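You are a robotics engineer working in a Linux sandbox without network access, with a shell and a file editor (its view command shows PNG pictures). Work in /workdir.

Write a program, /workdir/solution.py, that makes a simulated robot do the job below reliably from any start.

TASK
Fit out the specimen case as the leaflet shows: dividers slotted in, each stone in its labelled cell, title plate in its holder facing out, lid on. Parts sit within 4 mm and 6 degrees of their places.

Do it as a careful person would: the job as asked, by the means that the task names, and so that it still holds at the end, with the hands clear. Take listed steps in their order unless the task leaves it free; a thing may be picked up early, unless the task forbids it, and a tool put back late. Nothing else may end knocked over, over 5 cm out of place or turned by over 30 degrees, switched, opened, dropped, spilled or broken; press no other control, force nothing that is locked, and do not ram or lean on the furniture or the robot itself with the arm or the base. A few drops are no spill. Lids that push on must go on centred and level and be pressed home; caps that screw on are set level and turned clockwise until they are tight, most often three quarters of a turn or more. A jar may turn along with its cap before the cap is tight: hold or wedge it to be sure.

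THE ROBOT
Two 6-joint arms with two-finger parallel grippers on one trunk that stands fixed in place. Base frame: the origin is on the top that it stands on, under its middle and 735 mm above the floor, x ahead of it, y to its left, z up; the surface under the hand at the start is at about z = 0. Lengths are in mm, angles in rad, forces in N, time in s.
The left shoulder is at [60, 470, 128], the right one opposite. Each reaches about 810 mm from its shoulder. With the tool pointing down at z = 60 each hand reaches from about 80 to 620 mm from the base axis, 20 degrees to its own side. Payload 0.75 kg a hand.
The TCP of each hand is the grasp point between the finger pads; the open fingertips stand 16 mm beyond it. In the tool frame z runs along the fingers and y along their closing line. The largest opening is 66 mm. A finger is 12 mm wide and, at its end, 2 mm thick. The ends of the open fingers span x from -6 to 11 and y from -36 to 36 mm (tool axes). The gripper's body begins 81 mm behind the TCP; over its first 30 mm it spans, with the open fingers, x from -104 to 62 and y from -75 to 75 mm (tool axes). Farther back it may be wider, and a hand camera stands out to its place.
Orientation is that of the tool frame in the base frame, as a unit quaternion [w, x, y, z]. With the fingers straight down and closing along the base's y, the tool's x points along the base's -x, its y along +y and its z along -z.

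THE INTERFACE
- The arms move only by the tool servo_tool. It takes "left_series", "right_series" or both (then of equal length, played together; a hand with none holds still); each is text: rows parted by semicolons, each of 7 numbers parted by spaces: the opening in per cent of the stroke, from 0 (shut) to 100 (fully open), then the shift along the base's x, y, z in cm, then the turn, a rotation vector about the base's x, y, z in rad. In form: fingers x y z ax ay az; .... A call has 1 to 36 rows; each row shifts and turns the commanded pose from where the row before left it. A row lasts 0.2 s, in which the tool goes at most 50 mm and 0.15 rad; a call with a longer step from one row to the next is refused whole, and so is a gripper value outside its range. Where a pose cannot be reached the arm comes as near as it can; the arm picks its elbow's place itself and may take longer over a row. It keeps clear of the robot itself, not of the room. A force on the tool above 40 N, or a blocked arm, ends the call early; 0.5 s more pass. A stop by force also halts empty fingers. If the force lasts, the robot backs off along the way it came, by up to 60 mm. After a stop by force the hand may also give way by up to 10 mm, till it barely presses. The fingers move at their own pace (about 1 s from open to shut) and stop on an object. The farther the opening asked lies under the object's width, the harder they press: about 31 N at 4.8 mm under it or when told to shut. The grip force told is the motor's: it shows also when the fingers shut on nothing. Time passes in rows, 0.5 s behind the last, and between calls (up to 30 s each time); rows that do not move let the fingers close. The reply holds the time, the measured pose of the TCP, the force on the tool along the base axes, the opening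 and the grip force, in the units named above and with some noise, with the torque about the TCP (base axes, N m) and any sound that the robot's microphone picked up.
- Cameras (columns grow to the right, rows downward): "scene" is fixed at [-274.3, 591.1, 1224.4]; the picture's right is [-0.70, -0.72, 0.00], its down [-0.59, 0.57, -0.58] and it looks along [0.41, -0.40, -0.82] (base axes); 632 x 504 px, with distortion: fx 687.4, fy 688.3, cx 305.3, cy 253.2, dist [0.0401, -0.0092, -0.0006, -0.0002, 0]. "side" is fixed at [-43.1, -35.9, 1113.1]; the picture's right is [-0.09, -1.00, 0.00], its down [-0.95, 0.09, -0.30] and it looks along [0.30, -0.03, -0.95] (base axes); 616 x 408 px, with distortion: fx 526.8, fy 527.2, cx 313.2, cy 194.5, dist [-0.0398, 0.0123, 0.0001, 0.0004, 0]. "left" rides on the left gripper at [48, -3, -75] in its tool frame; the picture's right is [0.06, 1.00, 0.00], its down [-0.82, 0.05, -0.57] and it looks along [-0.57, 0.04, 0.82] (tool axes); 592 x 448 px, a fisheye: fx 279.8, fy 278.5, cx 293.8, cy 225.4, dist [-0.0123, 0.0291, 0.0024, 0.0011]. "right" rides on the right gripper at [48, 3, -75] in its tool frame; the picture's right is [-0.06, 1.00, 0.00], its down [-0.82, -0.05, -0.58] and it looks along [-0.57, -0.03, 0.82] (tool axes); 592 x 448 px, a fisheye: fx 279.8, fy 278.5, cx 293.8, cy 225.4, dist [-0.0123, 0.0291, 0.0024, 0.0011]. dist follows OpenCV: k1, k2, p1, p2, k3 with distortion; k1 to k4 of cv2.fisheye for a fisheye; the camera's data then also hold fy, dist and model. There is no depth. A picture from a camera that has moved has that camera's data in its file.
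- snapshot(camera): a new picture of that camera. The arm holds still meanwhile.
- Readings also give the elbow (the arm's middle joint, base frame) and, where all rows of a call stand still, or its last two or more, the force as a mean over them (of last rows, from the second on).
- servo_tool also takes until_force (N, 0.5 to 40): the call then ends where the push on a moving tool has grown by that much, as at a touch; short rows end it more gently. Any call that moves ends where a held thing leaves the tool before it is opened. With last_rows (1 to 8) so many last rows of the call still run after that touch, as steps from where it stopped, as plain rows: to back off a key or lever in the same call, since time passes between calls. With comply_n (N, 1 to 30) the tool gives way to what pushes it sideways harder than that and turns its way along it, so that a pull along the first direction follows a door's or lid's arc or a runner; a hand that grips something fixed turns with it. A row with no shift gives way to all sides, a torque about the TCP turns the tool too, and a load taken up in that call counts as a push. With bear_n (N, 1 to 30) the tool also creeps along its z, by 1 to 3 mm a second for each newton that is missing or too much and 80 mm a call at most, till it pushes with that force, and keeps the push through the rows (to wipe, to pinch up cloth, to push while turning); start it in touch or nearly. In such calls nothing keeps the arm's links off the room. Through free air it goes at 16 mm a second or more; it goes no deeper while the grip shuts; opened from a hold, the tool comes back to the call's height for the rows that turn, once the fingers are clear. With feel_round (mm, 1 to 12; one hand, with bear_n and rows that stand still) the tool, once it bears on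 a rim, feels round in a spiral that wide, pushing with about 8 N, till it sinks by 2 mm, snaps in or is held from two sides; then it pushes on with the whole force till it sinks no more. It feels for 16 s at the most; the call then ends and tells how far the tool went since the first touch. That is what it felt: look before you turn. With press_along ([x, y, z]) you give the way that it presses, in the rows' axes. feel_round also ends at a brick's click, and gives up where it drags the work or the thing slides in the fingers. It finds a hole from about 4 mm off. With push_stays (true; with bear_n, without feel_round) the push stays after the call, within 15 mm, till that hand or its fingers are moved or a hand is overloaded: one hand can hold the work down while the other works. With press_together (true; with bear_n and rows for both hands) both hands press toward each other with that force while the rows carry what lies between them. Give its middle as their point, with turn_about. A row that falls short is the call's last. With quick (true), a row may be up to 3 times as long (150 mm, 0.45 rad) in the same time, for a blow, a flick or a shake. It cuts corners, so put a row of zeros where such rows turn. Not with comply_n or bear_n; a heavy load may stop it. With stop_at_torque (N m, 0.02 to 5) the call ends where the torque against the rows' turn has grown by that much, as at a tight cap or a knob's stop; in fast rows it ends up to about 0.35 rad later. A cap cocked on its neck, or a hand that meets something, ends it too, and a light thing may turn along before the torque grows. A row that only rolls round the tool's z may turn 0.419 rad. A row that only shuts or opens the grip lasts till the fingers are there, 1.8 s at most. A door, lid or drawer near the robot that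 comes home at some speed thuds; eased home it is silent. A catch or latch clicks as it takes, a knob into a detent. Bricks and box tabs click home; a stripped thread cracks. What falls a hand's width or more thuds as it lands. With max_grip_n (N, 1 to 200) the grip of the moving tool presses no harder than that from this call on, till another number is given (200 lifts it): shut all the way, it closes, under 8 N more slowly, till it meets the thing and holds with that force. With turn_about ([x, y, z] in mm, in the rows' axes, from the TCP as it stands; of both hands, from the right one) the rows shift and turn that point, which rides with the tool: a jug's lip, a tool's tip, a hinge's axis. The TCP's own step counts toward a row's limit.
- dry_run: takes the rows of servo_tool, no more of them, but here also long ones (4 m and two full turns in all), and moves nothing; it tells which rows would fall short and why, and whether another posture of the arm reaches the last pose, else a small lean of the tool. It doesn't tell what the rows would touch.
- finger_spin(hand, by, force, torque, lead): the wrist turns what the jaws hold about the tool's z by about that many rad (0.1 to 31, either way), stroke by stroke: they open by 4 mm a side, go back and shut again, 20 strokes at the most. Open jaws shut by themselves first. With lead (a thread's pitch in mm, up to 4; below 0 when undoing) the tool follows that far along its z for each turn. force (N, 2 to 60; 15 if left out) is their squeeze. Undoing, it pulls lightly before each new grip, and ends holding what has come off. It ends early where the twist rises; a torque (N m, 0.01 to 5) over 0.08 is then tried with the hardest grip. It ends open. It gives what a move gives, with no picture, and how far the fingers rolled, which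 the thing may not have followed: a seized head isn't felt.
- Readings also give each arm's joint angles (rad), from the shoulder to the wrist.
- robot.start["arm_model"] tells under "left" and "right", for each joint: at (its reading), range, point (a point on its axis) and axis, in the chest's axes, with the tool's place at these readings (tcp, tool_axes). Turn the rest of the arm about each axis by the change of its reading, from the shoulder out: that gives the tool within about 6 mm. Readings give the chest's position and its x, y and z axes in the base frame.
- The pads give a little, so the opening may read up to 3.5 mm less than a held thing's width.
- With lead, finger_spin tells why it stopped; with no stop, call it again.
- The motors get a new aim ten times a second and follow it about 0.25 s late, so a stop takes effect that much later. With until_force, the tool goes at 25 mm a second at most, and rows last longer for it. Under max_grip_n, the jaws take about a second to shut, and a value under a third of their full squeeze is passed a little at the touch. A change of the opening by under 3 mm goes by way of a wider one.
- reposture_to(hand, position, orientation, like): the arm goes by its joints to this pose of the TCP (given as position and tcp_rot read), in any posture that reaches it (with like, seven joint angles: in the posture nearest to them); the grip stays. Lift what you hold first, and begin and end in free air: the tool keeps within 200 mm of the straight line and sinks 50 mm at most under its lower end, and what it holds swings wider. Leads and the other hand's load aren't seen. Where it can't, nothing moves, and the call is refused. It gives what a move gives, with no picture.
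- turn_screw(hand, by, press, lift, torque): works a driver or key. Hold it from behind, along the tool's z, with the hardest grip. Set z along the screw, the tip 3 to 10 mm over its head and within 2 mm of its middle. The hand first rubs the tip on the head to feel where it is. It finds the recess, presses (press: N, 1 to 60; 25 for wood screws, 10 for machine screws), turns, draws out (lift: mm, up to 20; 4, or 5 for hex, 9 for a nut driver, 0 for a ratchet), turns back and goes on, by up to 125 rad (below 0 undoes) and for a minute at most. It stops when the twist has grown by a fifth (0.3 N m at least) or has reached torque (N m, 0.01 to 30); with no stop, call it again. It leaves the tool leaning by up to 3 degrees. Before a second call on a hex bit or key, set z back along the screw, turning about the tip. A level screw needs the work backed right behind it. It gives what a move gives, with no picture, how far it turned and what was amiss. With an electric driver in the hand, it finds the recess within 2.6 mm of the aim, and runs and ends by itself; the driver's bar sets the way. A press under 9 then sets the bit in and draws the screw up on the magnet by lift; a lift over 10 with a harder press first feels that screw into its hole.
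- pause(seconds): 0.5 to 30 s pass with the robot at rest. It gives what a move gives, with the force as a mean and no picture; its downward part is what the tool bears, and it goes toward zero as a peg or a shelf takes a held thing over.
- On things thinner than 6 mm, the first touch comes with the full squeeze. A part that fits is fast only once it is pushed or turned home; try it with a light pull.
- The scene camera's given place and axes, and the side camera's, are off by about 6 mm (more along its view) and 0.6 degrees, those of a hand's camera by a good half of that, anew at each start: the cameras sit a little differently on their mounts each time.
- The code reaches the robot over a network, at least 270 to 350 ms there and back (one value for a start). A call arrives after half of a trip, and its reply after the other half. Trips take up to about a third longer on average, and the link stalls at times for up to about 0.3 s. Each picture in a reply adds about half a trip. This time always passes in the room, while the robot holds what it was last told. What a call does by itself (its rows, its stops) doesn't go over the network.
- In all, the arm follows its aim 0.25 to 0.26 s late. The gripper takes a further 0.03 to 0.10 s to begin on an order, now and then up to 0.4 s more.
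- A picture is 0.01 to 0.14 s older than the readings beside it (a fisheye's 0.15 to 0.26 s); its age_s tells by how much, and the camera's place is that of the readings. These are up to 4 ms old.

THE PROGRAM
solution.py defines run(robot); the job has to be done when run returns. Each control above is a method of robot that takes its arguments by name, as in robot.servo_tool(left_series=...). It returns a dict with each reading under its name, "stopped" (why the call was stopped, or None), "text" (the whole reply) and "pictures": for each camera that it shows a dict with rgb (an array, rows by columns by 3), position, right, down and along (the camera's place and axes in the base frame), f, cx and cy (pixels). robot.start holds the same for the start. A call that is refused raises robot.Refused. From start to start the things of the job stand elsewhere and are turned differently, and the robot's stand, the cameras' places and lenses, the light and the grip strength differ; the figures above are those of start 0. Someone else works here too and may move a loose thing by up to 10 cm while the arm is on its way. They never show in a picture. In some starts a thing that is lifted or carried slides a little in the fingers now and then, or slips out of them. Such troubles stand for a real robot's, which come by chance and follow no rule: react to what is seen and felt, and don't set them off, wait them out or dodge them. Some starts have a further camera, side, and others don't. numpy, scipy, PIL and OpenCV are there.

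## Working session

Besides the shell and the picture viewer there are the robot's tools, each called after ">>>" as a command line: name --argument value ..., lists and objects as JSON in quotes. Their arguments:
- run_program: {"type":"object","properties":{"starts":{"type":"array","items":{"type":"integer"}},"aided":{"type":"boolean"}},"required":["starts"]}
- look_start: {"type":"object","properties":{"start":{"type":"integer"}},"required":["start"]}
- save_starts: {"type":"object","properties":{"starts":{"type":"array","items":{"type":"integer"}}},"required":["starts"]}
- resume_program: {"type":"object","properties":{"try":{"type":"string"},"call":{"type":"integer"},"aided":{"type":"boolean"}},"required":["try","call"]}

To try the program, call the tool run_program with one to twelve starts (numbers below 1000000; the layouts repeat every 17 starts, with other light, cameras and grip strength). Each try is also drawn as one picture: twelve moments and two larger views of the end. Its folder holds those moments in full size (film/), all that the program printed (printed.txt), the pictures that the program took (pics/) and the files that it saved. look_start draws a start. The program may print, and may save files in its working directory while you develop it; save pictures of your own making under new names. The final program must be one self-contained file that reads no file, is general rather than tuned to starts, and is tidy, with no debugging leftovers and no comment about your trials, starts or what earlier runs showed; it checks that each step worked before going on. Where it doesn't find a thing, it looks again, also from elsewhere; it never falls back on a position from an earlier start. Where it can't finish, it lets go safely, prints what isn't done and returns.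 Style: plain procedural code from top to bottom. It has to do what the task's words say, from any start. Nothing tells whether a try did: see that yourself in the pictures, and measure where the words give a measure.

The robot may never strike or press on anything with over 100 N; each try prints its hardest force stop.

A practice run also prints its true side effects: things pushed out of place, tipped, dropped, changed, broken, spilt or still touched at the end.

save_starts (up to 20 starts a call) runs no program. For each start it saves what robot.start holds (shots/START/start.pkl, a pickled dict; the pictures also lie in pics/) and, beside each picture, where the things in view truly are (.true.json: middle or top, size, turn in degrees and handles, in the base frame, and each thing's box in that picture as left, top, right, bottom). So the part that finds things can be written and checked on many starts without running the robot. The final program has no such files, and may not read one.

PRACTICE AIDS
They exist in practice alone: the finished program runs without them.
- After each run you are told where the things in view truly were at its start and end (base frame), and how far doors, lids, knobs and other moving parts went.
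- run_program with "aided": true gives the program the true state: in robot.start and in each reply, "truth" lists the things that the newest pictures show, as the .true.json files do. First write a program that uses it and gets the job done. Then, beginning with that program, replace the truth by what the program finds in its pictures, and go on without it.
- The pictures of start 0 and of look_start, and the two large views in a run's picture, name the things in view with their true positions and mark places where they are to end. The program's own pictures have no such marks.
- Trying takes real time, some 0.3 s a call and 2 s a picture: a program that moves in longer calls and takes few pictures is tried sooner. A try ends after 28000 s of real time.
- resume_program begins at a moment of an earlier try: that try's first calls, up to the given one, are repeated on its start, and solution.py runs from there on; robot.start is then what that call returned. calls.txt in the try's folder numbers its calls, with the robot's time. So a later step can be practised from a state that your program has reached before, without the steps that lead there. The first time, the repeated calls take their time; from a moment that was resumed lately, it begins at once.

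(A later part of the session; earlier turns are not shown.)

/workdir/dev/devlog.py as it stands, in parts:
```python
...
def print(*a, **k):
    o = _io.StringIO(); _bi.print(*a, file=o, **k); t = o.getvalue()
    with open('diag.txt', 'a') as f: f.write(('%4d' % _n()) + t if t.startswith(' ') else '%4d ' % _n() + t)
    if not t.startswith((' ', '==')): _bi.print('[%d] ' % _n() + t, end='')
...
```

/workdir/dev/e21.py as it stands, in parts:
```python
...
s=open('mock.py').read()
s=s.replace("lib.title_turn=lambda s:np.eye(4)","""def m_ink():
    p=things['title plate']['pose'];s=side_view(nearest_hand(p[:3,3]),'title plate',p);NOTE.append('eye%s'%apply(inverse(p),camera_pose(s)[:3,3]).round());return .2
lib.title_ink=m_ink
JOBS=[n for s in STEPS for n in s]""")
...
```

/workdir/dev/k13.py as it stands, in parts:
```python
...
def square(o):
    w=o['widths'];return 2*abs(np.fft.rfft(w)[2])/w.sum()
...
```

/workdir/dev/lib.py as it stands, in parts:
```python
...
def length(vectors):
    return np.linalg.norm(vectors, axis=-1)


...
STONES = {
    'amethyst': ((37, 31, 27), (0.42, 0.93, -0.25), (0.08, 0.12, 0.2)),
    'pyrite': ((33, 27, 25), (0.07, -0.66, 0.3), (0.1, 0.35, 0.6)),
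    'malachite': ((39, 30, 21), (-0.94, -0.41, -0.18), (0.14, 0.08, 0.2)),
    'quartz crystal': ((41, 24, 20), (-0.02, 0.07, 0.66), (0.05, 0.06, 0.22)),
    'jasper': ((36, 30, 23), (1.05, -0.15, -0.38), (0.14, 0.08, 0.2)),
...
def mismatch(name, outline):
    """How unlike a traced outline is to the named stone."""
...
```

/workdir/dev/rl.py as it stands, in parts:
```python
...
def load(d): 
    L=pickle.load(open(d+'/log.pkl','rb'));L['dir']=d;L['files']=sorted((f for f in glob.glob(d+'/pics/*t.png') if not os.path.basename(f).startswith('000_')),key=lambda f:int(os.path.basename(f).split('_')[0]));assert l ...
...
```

```bash
cd /workdir/dev; export OMP_NUM_THREADS=1; cat > k16.py <<'EOF'
from k13 import *
R=pickle.load(open('/tmp/k15_1.pkl','rb'));N=list(STONES)
SQ=dict.fromkeys(N,(.028,.011));SQ.update({'pyrite':(.064,.014),'sea urchin':(.007,.007),'ammonite':(.007,.007),'quartz crystal':(.038,.011)})
def m1(k,o,sq=1,fr=1):
    blur=(2+6*(1-o['near']))/3
    return mismatch(k,o)+sq*3*np.log1p(((square(o)-SQ[k][0])/.01/blur)**2/5)+fr*15*max(.75-o['free'],0)
def ev(m,filt,use_close=True,lim=8):
    out=[];junkmin=[];tmax=[]
    for run in dict.fromkeys(r['run'] for r in R):
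        S=[]
        for rank in range(50):
            rs=[r for r in R if r['run']==run and r['rank']==rank]
            seen=[r['o'] for r in rs if r['kind']=='close'][:use_close]+[r['o'] for r in rs if r['kind']=='far'][:3]
            if not seen or any(length(seen[0]['middle']-s[1][0]['middle'])<18 for s in S): continue
            c=np.array([[m(k,o) for k in N] for o in seen]);w=np.array([o['near']/length(o['eye']-o['middle'])**3 for o in seen])
            if filt: w=w*np.exp(-(c.min(1)-c.min())/filt)
            c=np.average(c,0,w)
            if c.min()<9: S.append((rs[0]['nm'],seen,c))
        C=np.c_[np.array([s[2] for s in S]).T,np.full((12,12),float(lim))]
        a,b=linear_sum_assignment(C);tot=C[a,b].sum()
        for i,j in zip(a,b):
            C2=C.copy();C2[i,j]=99;x,y=linear_sum_assignment(C2);mg=C2[x,y].sum()-tot
            ok=j<len(S) and S[j][0]==N[i]
            out.append((mg if ok else -mg-.01,run[-3:],N[i],C[i,j]))
        junkmin+=[s[2].min() for s in S if not s[0]]
    out.sort();print(' ',[(round(float(o[0]),1),o[1],o[2][:6]) for o in out[:7]],'true max',np.sort([o[3] for o in out])[-4:].round(1),'junk',np.sort(junkmin)[:4].round(1),(np.array(junkmin)<8).sum())
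for name,m in (('orig',mismatch),('sq',lambda k,o:m1(k,o,1,0)),('sq+free',m1)):
    for filt in (0,4):
        for cl in (1,0):
            print(name,filt,cl,end='');ev(m,filt,cl)
c=np.array([[mismatch(r['nm'],r['o']),m1(r['nm'],r['o'])] for r in R if r['kind']=='conf']);print(np.sort(c,0)[-8:].T)
EOF
python k16.py
```

```text
orig 0 1  [(-0.0, 't12', 'amethy'), (1.5, '105', 'pyrite'), (2.1, 'rt9', 'pyrite'), (3.1, 'rt9', 'sulphu'), (3.3, '100', 'pyrite'), (3.3, '100', 'sulphu'), (3.5, 'rt3', 'pyrite')] true max [4.5 4.8 5.3 8. ] junk [6.5 6.8 6.8 7.2] 7
orig 0 0  [(-0.0, 't12', 'amethy'), (-0.0, 't16', 'sea ur'), (0.7, '105', 'pyrite'), (1.1, '102', 'obsidi'), (1.9, '109', 'quartz'), (1.9, '109', 'sea ur'), (2.2, 't14', 'pyrite')] true max [5.2 5.7 8.  8. ] junk [3.  3.6 3.7 3.9] 16
orig 4 1  [(-0.0, 't12', 'amethy'), (1.4, 'rt9', 'pyrite'), (1.4, '105', 'pyrite'), (1.7, 'rt3', 'pyrite'), (2.8, 't15', 'obsidi'), (2.9, 'rt9', 'sulphu'), (3.3, '100', 'pyrite')] true max [4.5 4.6 5.2 8. ] junk [3.8 4.2 4.4 4.5] 29
orig 4 0  [(-0.0, 't12', 'amethy'), (0.9, '105', 'pyrite'), (1.2, '102', 'obsidi'), (1.9, 'rt3', 'pyrite'), (2.1, 't14', 'pyrite'), (2.1, 't14', 'sulphu'), (2.2, '109', 'quartz')] true max [4.6 4.6 5.  8. ] junk [2.6 3.6 3.7 3.8] 37
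sq 0 1  [(-0.9, 'rt9', 'pyrite'), (-0.7, '105', 'pyrite'), (-0.0, 't12', 'amethy'), (0.1, 'rt3', 'pyrite'), (2.1, '104', 'pyrite'), (2.7, 't12', 'pyrite'), (3.3, '102', 'pyrite')] true max [7.1 7.3 7.9 8. ] junk [7.1 7.3 7.3 7.6] 4
sq 0 0  [(-0.6, '102', 'obsidi'), (-0.0, 'rt9', 'pyrite'), (-0.0, 't12', 'amethy'), (-0.0, 't16', 'sea ur'), (0.4, '105', 'pyrite'), (1.1, 'rt3', 'pyrite'), (1.5, 't12', 'pyrite')] true max [6.9 8.  8.  8. ] junk [3.  4.1 4.5 5.3] 10
sq 4 1  [(-1.8, 'rt9', 'pyrite'), (-1.0, '105', 'pyrite'), (-0.4, 'rt3', 'pyrite'), (-0.0, 't12', 'amethy'), (2.1, '102', 'obsidi'), (2.3, 't15', 'obsidi'), (2.4, 't12', 'pyrite')] true max [6.1 6.9 7.  8. ] junk [3.9 4.4 5.  5.3] 23
sq 4 0  [(-0.7, 'rt9', 'pyrite'), (-0.0, 't12', 'amethy'), (0.1, 'rt3', 'pyrite'), (0.5, '102', 'obsidi'), (0.7, '105', 'pyrite'), (1.5, 't12', 'pyrite'), (2.1, 't15', 'pyrite')] true max [6.5 6.8 6.9 8. ] junk [2.6 3.9 4.1 4.4] 24
sq+free 0 1  [(-0.9, 'rt9', 'pyrite'), (-0.7, '105', 'pyrite'), (-0.0, 't12', 'amethy'), (0.1, 'rt3', 'pyrite'), (2.1, '104', 'pyrite'), (2.7, 't12', 'pyrite'), (3.3, '102', 'pyrite')] true max [7.1 7.3 7.9 8. ] junk [7.1 7.3 8.3 8.8] 2
sq+free 0 0  [(-0.0, 'rt9', 'pyrite'), (-0.0, 't12', 'amethy'), (-0.0, 't16', 'sea ur'), (0.8, '102', 'obsidi'), (1.1, 'rt3', 'pyrite'), (1.5, 't12', 'pyrite'), (2.0, '105', 'pyrite')] true max [6.9 8.  8.  8. ] junk [4.4 5.3 8.6 8.8] 2
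sq+free 4 1  [(-1.8, 'rt9', 'pyrite'), (-1.0, '105', 'pyrite'), (-0.9, 'rt3', 'pyrite'), (-0.0, 't12', 'amethy'), (2.4, 't12', 'pyrite'), (3.0, '104', 'pyrite'), (3.7, 't13', 'pyrite')] true max [6.1 6.9 7.  8. ] junk [6.1 6.9 7.  7.1] 8
sq+free 4 0  [(-0.7, 'rt9', 'pyrite'), (-0.0, 't12', 'amethy'), (0.1, 'rt3', 'pyrite'), (1.5, 't12', 'pyrite'), (2.0, '102', 'obsidi'), (2.2, '103', 'pyrite'), (2.2, '105', 'pyrite')] true max [6.5 6.8 6.9 8. ] junk [4.1 5.3 6.9 6.9] 8
[[4.42 4.42 4.9  4.99 5.14 5.19 5.63 5.79]
 [5.17 5.24 5.59 5.64 5.7  5.91 8.7  9.64]]
```

```bash
cd /workdir; ls; ls parts dev; cat parts/75_stones.py; diff parts/75_stones.py parts_016/75_stones.py
```

```text
dev
parts
parts_012
parts_015
parts_016
pics
runs
shots
solution.py
start0
v
dev:
build.py
c20.py
c21.py
cal0.pkl
cal1.pkl
cal8.pkl
calib.pkl
cov.npz
cov.py
cov2.py
d1.py
d2.py
d3.py
d4.py
devlog.py
e20.py
e21.py
e22.py
ed.py
f1.py
f2.py
f3.py
f4.py
fingers.pkl
g1.py
g2.py
g3.py
g4.py
g5.py
g6.py
g7.py
geo.py
k1.py
k10.py
k11.py
k12.py
k13.py
k14.py
k15.py
k16.py
k2.py
k3.py
k4.py
k5.py
k6.py
k7.py
k8.py
k9.py
kin.py
lib.py
m1.py
m2.py
m3.py
mini.py
mock.py
n1.py
n2.py
n3.py
n4.py
n5.py
p1.py
p2.py
p3.py
probe.pkl
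q1.py
q2.py
q3.py
q4.py
q5.py
q6.py
q7.py
q8.py
q9.py
r1.py
r2.py
r3.py
r4.py
r5.py
r6.py
r7.py
r8.py
recal.pkl
ringfit.py
ringposes.pkl
rl.py
s1.py
s2.py
s9.py
sight.pkl
stonefeat.pkl
t1.py
t2.py
t3.py
t4.py
t5.py
t6.py
t7.py
t8.py
t9.py
u.py
v.py
w1.py
w2.py
w3.py
x1.py
x2.py
x3.py
x4.py
x5.py

parts:
10_geometry.py
20_arms.py
30_room.py
40_pictures.py
45_shapes.py
50_fit.py
60_calibrate.py
70_search.py
75_stones.py
80_locate.py
85_plan.py
90_steps.py
95_run.py
# --------------------------------------------------------------------------
# Finding the stones and telling them apart
# --------------------------------------------------------------------------

TONE_MIX = np.float32([[1, -1, 0], [0, -1, 1], [1 / 3, 1 / 3, 1 / 3]])
MAT_TINT, WOOD_TINT, CARD_TINT = np.array([(-0.17, 0.03), (0.14, -0.2), (0.01, -0.03)])

# In the order of the cells: length, width and height; redness, blueness and lightness; and how
# much those three vary with the light.
STONES = {
    'amethyst': ((37, 31, 27), (0.42, 0.93, -0.25), (0.08, 0.12, 0.2)),
    'pyrite': ((33, 27, 25), (0.07, -0.66, 0.3), (0.1, 0.35, 0.6)),
    'malachite': ((39, 30, 21), (-0.94, -0.41, -0.18), (0.14, 0.08, 0.2)),
    'quartz crystal': ((41, 24, 20), (-0.02, 0.07, 0.66), (0.05, 0.06, 0.22)),
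    'jasper': ((36, 30, 23), (1.05, -0.15, -0.38), (0.14, 0.08, 0.2)),
    'ammonite': ((39, 37, 16), (0.23, -0.25, 0.07), (0.06, 0.07, 0.2)),
    'sodalite': ((36, 31, 25), (-0.36, 0.7, -0.06), (0.09, 0.12, 0.2)),
    'sulphur': ((35, 31, 26), (0.04, -0.96, 0.38), (0.05, 0.16, 0.22)),
    'obsidian': ((36, 28, 22), (-0.02, 0.11, -0.94), (0.06, 0.07, 0.3)),
    'rose quartz': ((35, 30, 25), (0.18, 0.14, 0.59), (0.07, 0.06, 0.2)),
    'sea urchin': ((38, 36, 22), (-0.04, 0.06, 0.47), (0.05, 0.06, 0.2)),
    'carnelian': ((38, 27, 21), (0.51, -0.86, 0.03), (0.11, 0.12, 0.2))}


def tones(shot, frame, size, scale):
    """A plan view in logarithms of redness, blueness and lightness; the card counts as white."""
    image, valid = plan_view(shot, frame, size, scale)
    return cv2.transform(np.log(image + 8), TONE_MIX) - arms[shot['hand']]['white'], valid


def learn_white(shots, card):
    for hand in HANDS:
        arms[hand]['white'] = np.float32(0)
        views = [tones(shot, card, (120, 180), 3) for shot in shots if shot['hand'] == hand]
        arms[hand]['white'] = np.median(np.vstack([view[valid] for view, valid in views]),
                                        axis=0) * np.float32([1, 1, 0])


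def is_ground(view):
    return np.minimum(length(view[..., :2] - MAT_TINT), length(view[..., :2] - WOOD_TINT)) < 0.14


def stone_spots(shots, middle, size, avoid, height=15):
    """Places, best first, where something of a stone's size stands out from the table or the mat."""
    frame = shift(*middle, height)
    points = plan_points(frame, size, 4)
    free = ~covered(points, avoid, 5)
    angles = np.arange(12) * np.pi / 6
    steps = np.rint(np.c_[np.cos(angles), np.sin(angles)] * 7).astype(int)
    total, weight = 0, 0.1
    for shot in shots:
        view, valid = tones(shot, frame, size, 2)
        view = cv2.resize(view, points.shape[1::-1], interpolation=cv2.INTER_AREA)
        view = cv2.GaussianBlur(view, (0, 0), 0.9)
        share = nearness(shot, points)
        valid = valid[::2, ::2] & free & (share > 0.02)
        valid[valid] = ~hidden(camera_pose(shot)[:3, 3], points[valid], set(things) - set(avoid))
        valid = cv2.erode(np.uint8(valid), np.ones((3, 3))) > 0
        known = np.array([np.roll(valid, step, (0, 1)) for step in steps])
        ground = np.array([np.roll(is_ground(view), step, (0, 1)) for step in steps]) & known
        contrasts = [length((view - np.roll(view, step, (0, 1))) * np.float32([1, 1, 0.5])) for step in steps]
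        contrast = np.sort(np.where(known, contrasts, 9), axis=0)[1]
        share *= valid & (known.sum(axis=0) > 6)
        total = total + share * contrast / (contrast + 0.15) * np.minimum(ground.sum(axis=0) / 6, 1)
        weight = weight + share
    score = cv2.GaussianBlur(total / weight, (0, 0), 1.3)
    spots = []
    while score.max() > 0.17 and len(spots) < 50:
        spots.append(points[np.unravel_index(score.argmax(), score.shape)])
        score[length(points - spots[-1]) < 30] = 0
    return spots


def best_ring(scores):
    """For each ray (row), the step (column) at which a smooth closed line gains the most."""
    rays, steps = scores.shape
    bend = 0.035 * np.subtract.outer(np.arange(steps), np.arange(steps)) ** 2
    total, sources = np.zeros(steps), []
    for row in np.tile(scores, (2, 1)):
        sources.append((total - bend).argmax(axis=1))
        total = (total - bend).max(axis=1) + row
    line = [total.argmax()]
    for source in sources[:0:-1]:
        line.append(source[line[-1]])
    return np.roll(line[::-1][rays // 2:rays // 2 + rays], rays // 2)


def stone_outline(shot, middle):
    """Trace the stone that lies about here: its middle, its widths, its colours; or None."""
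    angles, radii = np.arange(48) * np.pi / 24, np.arange(0, 32, 0.5)
    rays = np.c_[np.cos(angles), np.sin(angles)]
    for _ in range(3):
        view, valid = tones(shot, shift(*middle), (66, 66), 0.5)
        pixels = 65.5 + 2 * rays[:, None] * radii[:, None]
        polar, valid = sample(cv2.GaussianBlur(view, (0, 0), 1.2), pixels), sample(np.uint8(valid), pixels, 0) > 0
        if valid[:, :40].mean() < 0.97:
            return None
        ground = polar[:, -10:].mean(axis=1)
        change = polar - ground[:, None]
        unlike = (length(change[..., :2]) / 0.12) ** 2 + (change[..., 2] / np.where(change[..., 2] > 0, 0.2, 0.45)) ** 2
        unlike = cv2.blur(np.float32(unlike / (unlike + 1)), (7, 1))
        edge = length(np.gradient(polar, axis=1) * [1, 1, 0.6]) ** 2
        edge = edge / (edge + 0.025 ** 2)
        scores = edge + np.roll(unlike, 4, axis=1) - np.roll(unlike, -5, axis=1)
        line = 14 + best_ring(scores[:, 14:54])
        hull = cv2.convexHull(np.float32(rays * radii[line, None]))
        moments = cv2.moments(hull)
        offset = np.array([moments['m10'], moments['m01'], 0]) / moments['m00']
        middle = middle + offset
        if length(offset) < 1.5:
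            break
    inside = polar[(radii < 0.8 * radii[line, None]) & (radii > 2)]
    on_wood = ground[:, 0] - ground[:, 1] > 0.07
    return {'middle': middle, 'widths': np.ptp(hull[:, 0] @ rays[:24].T, axis=0),
            'near': nearness(shot, middle), 'eye': camera_pose(shot)[:3, 3],
            'closed': np.sort(scores[np.arange(48), line])[:32].mean(),
            'tone': np.median(inside, axis=0) - (0, 0, np.median(ground[:, 2] - 0.3 * on_wood))}


def outline_in_case(name, shot):
    """Find a stone that lies in the case by its colour: its middle and its widths; or None."""
    size, tone, variation = STONES[name]
    frame, eye = things['case']['pose'] @ shift(z=0.7 * size[2]), camera_pose(shot)[:3, 3]
    view, valid = tones(shot, frame, (180, 240), 2)
    points = plan_points(frame, (180, 240), 2)
    on_card = eye + (points[valid] - eye) * (eye[2] - CARD_HEIGHT - 1) / (eye[2] - frame[2, 3])
    valid[valid] = ~hidden(eye, on_card, STONES)
    for other in STONES:
        if 'seat' in things.get(other, {}):
            valid &= length(points - things[other]['pose'][:3, 3]) > 26
    valid = cv2.erode(np.float32(valid), np.ones((3, 3)))
    if valid.sum() < 100:
        return None
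    view = cv2.GaussianBlur(view, (0, 0), 0.7)
    view[..., 2] -= np.percentile(view[valid > 0, 2], 60) - 0.35
    stony = np.exp(-0.5 * length((view - tone) / np.add(variation, (0, 0, 0.3))) ** 2)
    bare = np.exp(-0.5 * length((view[..., :2] - CARD_TINT) / (0.035, 0.06)) ** 2)
    likeness = valid * stony / (stony + bare + 0.01)
    score = cv2.GaussianBlur(likeness, (0, 0), 3.5) / cv2.GaussianBlur(valid, (0, 0), 3.5).clip(0.8)
    score += 0.2 * (length((points - things[name]['pose'][:3, 3])[..., :2]) < 22)
    print('   in case', name, score.max().round(2))
    if score.max() < 0.55:
        return None
    near = length(points - points[np.unravel_index(score.argmax(), score.shape)]) < 23
    weights, angles = likeness[near] ** 2, np.arange(24) * np.pi / 24
    long_axis = np.linalg.eigh(np.cov(points[near, :2].T, aweights=weights))[1][:, 1]
    angles -= np.arctan2(long_axis[1], long_axis[0])
    return {'middle': np.average(points[near], axis=0, weights=weights), 'eye': eye,
            'widths': np.hypot(size[0] * np.cos(angles), size[1] * np.sin(angles))}


def mismatch(name, outline):
    """How unlike a traced outline is to the named stone."""
    size, tone, variation = STONES[name]
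    blur = 2.0 + 6 * (1 - outline['near'])
    misses = np.r_[(outline['tone'] - tone) / variation,
                   (outline['widths'].max() - size[0]) / (1.5 * blur),
                   (outline['widths'].min() - size[1]) / blur]
    return (3 * np.log1p(misses ** 2 / 5).sum() + np.log(np.divide(variation, (0.07, 0.1, 0.2))).sum() / 2
            + 12 * max(1.1 - outline['closed'], 0))


def support_height(points):
    return np.select([footprint(things[name]['pose'], things[name]['shape']['boxes'], points, 0)
                      for name in ('case', 'mat')], [CARD_HEIGHT, MAT_TOP], 0)


def note_stone(name, outline):
    """Enter a stone among the things; its frame's y runs the way in which it is narrowest."""
    widths, height = outline['widths'], STONES[name][0][2]
    narrowest = widths.argmin()
    widths = np.roll(widths, -narrowest)
    middle, eye = outline['middle'], outline['eye']
    level = support_height(middle + grid((-7, 0, 7), (-7, 0, 7), [0])).mean() + height / 2
    middle = eye + (middle - eye) * (level - eye[2]) / (middle[2] - eye[2])
    shape = make_shape([(0, 0, 0, widths[12] / 2 - 1, widths[0] / 2 - 1, height / 2)])
    things[name] = {'shape': shape, 'widths': widths,
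                    'pose': shift(*middle) @ turn('z', narrowest * np.pi / 24 - np.pi / 2)}
    doubted.discard(name)


def stone_costs(names, seen):
    """The mismatch of each name with a stone's outlines; the clearer views count for more."""
    return np.average([[mismatch(name, outline) for name in names] for outline in seen], axis=0,
                      weights=[outline['near'] / length(outline['eye'] - outline['middle']) ** 3
                               for outline in seen])


def best_outlines(outlines):
    """Of some outlines of one stone, those that have not strayed off along other edges."""
    outlines = list(filter(None, outlines))
    costs = [min(mismatch(name, outline) for name in STONES) for outline in outlines]
    return [outline for outline, cost in zip(outlines, costs) if cost < min(costs) + 3.5]


def find_stones(names, shots, middle=TABLE_MIDDLE, size=TABLE_SIZE):
    """Share out the names among the stones that the pictures show and that have none yet."""
    avoid = [name for name in things if name not in (*names, *doubted, 'mat')]
    sightings = []
    for spot in stone_spots(shots, middle, size, avoid):
        views = [shot for shot in sorted(shots, key=lambda shot: -nearness(shot, spot))
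                 if nearness(shot, spot) > 0.1 and in_view(shot, spot + 20 * CORNERS).all()
                 and not hidden(camera_pose(shot)[:3, 3], spot[None], names)[0]]
        seen = best_outlines(stone_outline(shot, spot) for shot in views[:3])
        if not seen or any(length(seen[0]['middle'] - other[0]['middle']) < 18 for other in sightings):
            continue
        best, second = np.sort(stone_costs(STONES, seen))[:2]
        if best < 9 and (best > 4 or second < best + 4 or seen[0]['near'] < 0.5):
            spot = seen[0]['middle']
            with contextlib.suppress(Trouble):
                shot = look(nearest_hand(spot), spot, spot + (0, 0, 200), names)
                seen = best_outlines([stone_outline(shot, spot), *seen])
        if best < 9:
            sightings.append(seen)
    costs = np.full((len(names), len(sightings) + len(names)), 8.0)
    for column, seen in enumerate(sightings):
        costs[:, column] = stone_costs(names, seen)
    for row, column in zip(*linear_sum_assignment(costs)):
        if column < len(sightings):
            note_stone(names[row], sightings[column][0])
            print('   %s %.1f next %.1f/%.1f' % (names[row], costs[row, column], np.sort(np.delete(costs[row], column))[0], np.sort(np.delete(costs[:, column], row), axis=0)[:1].sum()), things[names[row]]['pose'][:3, 3].round())


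189,195d188
< def best_outlines(outlines):
<     """Of some outlines of one stone, those that have not strayed off along other edges."""
<     outlines = list(filter(None, outlines))
<     costs = [min(mismatch(name, outline) for name in STONES) for outline in outlines]
<     return [outline for outline, cost in zip(outlines, costs) if cost < min(costs) + 3.5]
< 
< 
201,202c194,195
<         views = [shot for shot in sorted(shots, key=lambda shot: -nearness(shot, spot))
<                  if nearness(shot, spot) > 0.1 and in_view(shot, spot + 20 * CORNERS).all()
---
>         views = [shot for shot in sorted(shots, key=lambda shot: -nearness(shot, spot))[:8]
>                  if nearness(shot, spot) > 0.1
204c197
<         seen = best_outlines(stone_outline(shot, spot) for shot in views[:3])
---
>         seen = list(itertools.islice(filter(None, (stone_outline(shot, spot) for shot in views)), 3))
212c205
<                 seen = best_outlines([stone_outline(shot, spot), *seen])
---
>                 seen = [*filter(None, [stone_outline(shot, spot)]), *seen]
```

```bash
cd /workdir; cat dev/c21.py; cat dev/build.py; cat dev/ed.py
```

```text
"""replay explore on logged pictures"""
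from rl import *
import sys,io,contextlib,re
def replay(d):
    L=load(d);restore(L['shots'][0][1]);S=[getshot(L,i) for i in range(len(L['shots'])) if L['shots'][i][0]['call']<=110]
    n=len([s for s in S if s['call']<=78]);shots=S[:n-16];card,cs=find_card(shots);cs=cs+S[n-16:n]
    ex=[m for m in L['marks'] if m[0]=='explored'];old=ex[0][2] if ex else None
    extra=[s for s in S[n:] if ex and s['call']<=ex[0][1]]
    looks=[]
    def m_look(hand,p,eye,skip=()):
        c=[s for s in extra if length(camera_pose(s)[:2,3]-p[:2])<130 and in_view(s,p[None])[0] and np.degrees(np.arccos((inverse(camera_pose(s))@np.r_[p,1])[2]/length(camera_pose(s)[:3,3]-p)))<30]
        looks.append(bool(c))
        if not c: raise Trouble('x')
        return c[0]
    def m_cal():
        c=learn_errors(cs,card)
        for s in S: s.pop('open',None)
        return shots,cs[4:],c
    lib.look,lib.calibrate=m_look,m_cal
    things.clear();o=io.StringIO()
    with contextlib.redirect_stdout(o): explore()
    t=o.getvalue().splitlines()
    print(d[-12:],[l.strip() for l in t if 'calib' in l or 'leaflet' in l],'looks',len(looks),sum(looks),'missing',[k for k in STONES if k not in things])
    if old:
        print('    moved',{k:round(float(length(things[k]['pose'][:2,3]-v['pose'][:2,3]))) for k,v in old['things'].items() if k in things and length(things[k]['pose'][:2,3]-v['pose'][:2,3])>3},'derr',[np.abs((arms[h]['errors']-old['arms'][h]['errors'])/ERROR_SIZE).max().round(2) for h in HANDS],[l.split('[')[0].strip() for l in t if 'next' in l and (lambda m:min(float(m[2]),float(m[3]))-float(m[1])<1.5 or float(m[1])>4)(re.search(r'([\d.-]+) next ([\d.]+)/([\d.]+)',l))],flush=True)
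for d in runs(int(sys.argv[1])):
    try: replay(d)
    except Exception as e: print(d,repr(e))
"""build.py [extra files...] -> ../solution.py from parts (+ dev extras); also lib.py for offline use"""
import sys,glob
src=''.join(open(f).read() for f in sorted(glob.glob('/workdir/parts/*.py')))
open('/workdir/dev/lib.py','w').write(src)
if sys.argv[1:]!=['lib']:
    open('/workdir/solution.py','w').write(src.rstrip()+'\n'+''.join('\n\n'+open(f).read() for f in sys.argv[1:]))
def sub(f,a,b,c=1):
    p='/workdir/parts/'+f;s=open(p).read();assert a in s,(f,a);open(p,'w').write(s.replace(a,b,c))
def between(f,a,b,new):
    p='/workdir/parts/'+f;s=open(p).read();i=s.index(a);j=s.index(b,i) if b else len(s);open(p,'w').write(s[:i]+new+s[j:])
```

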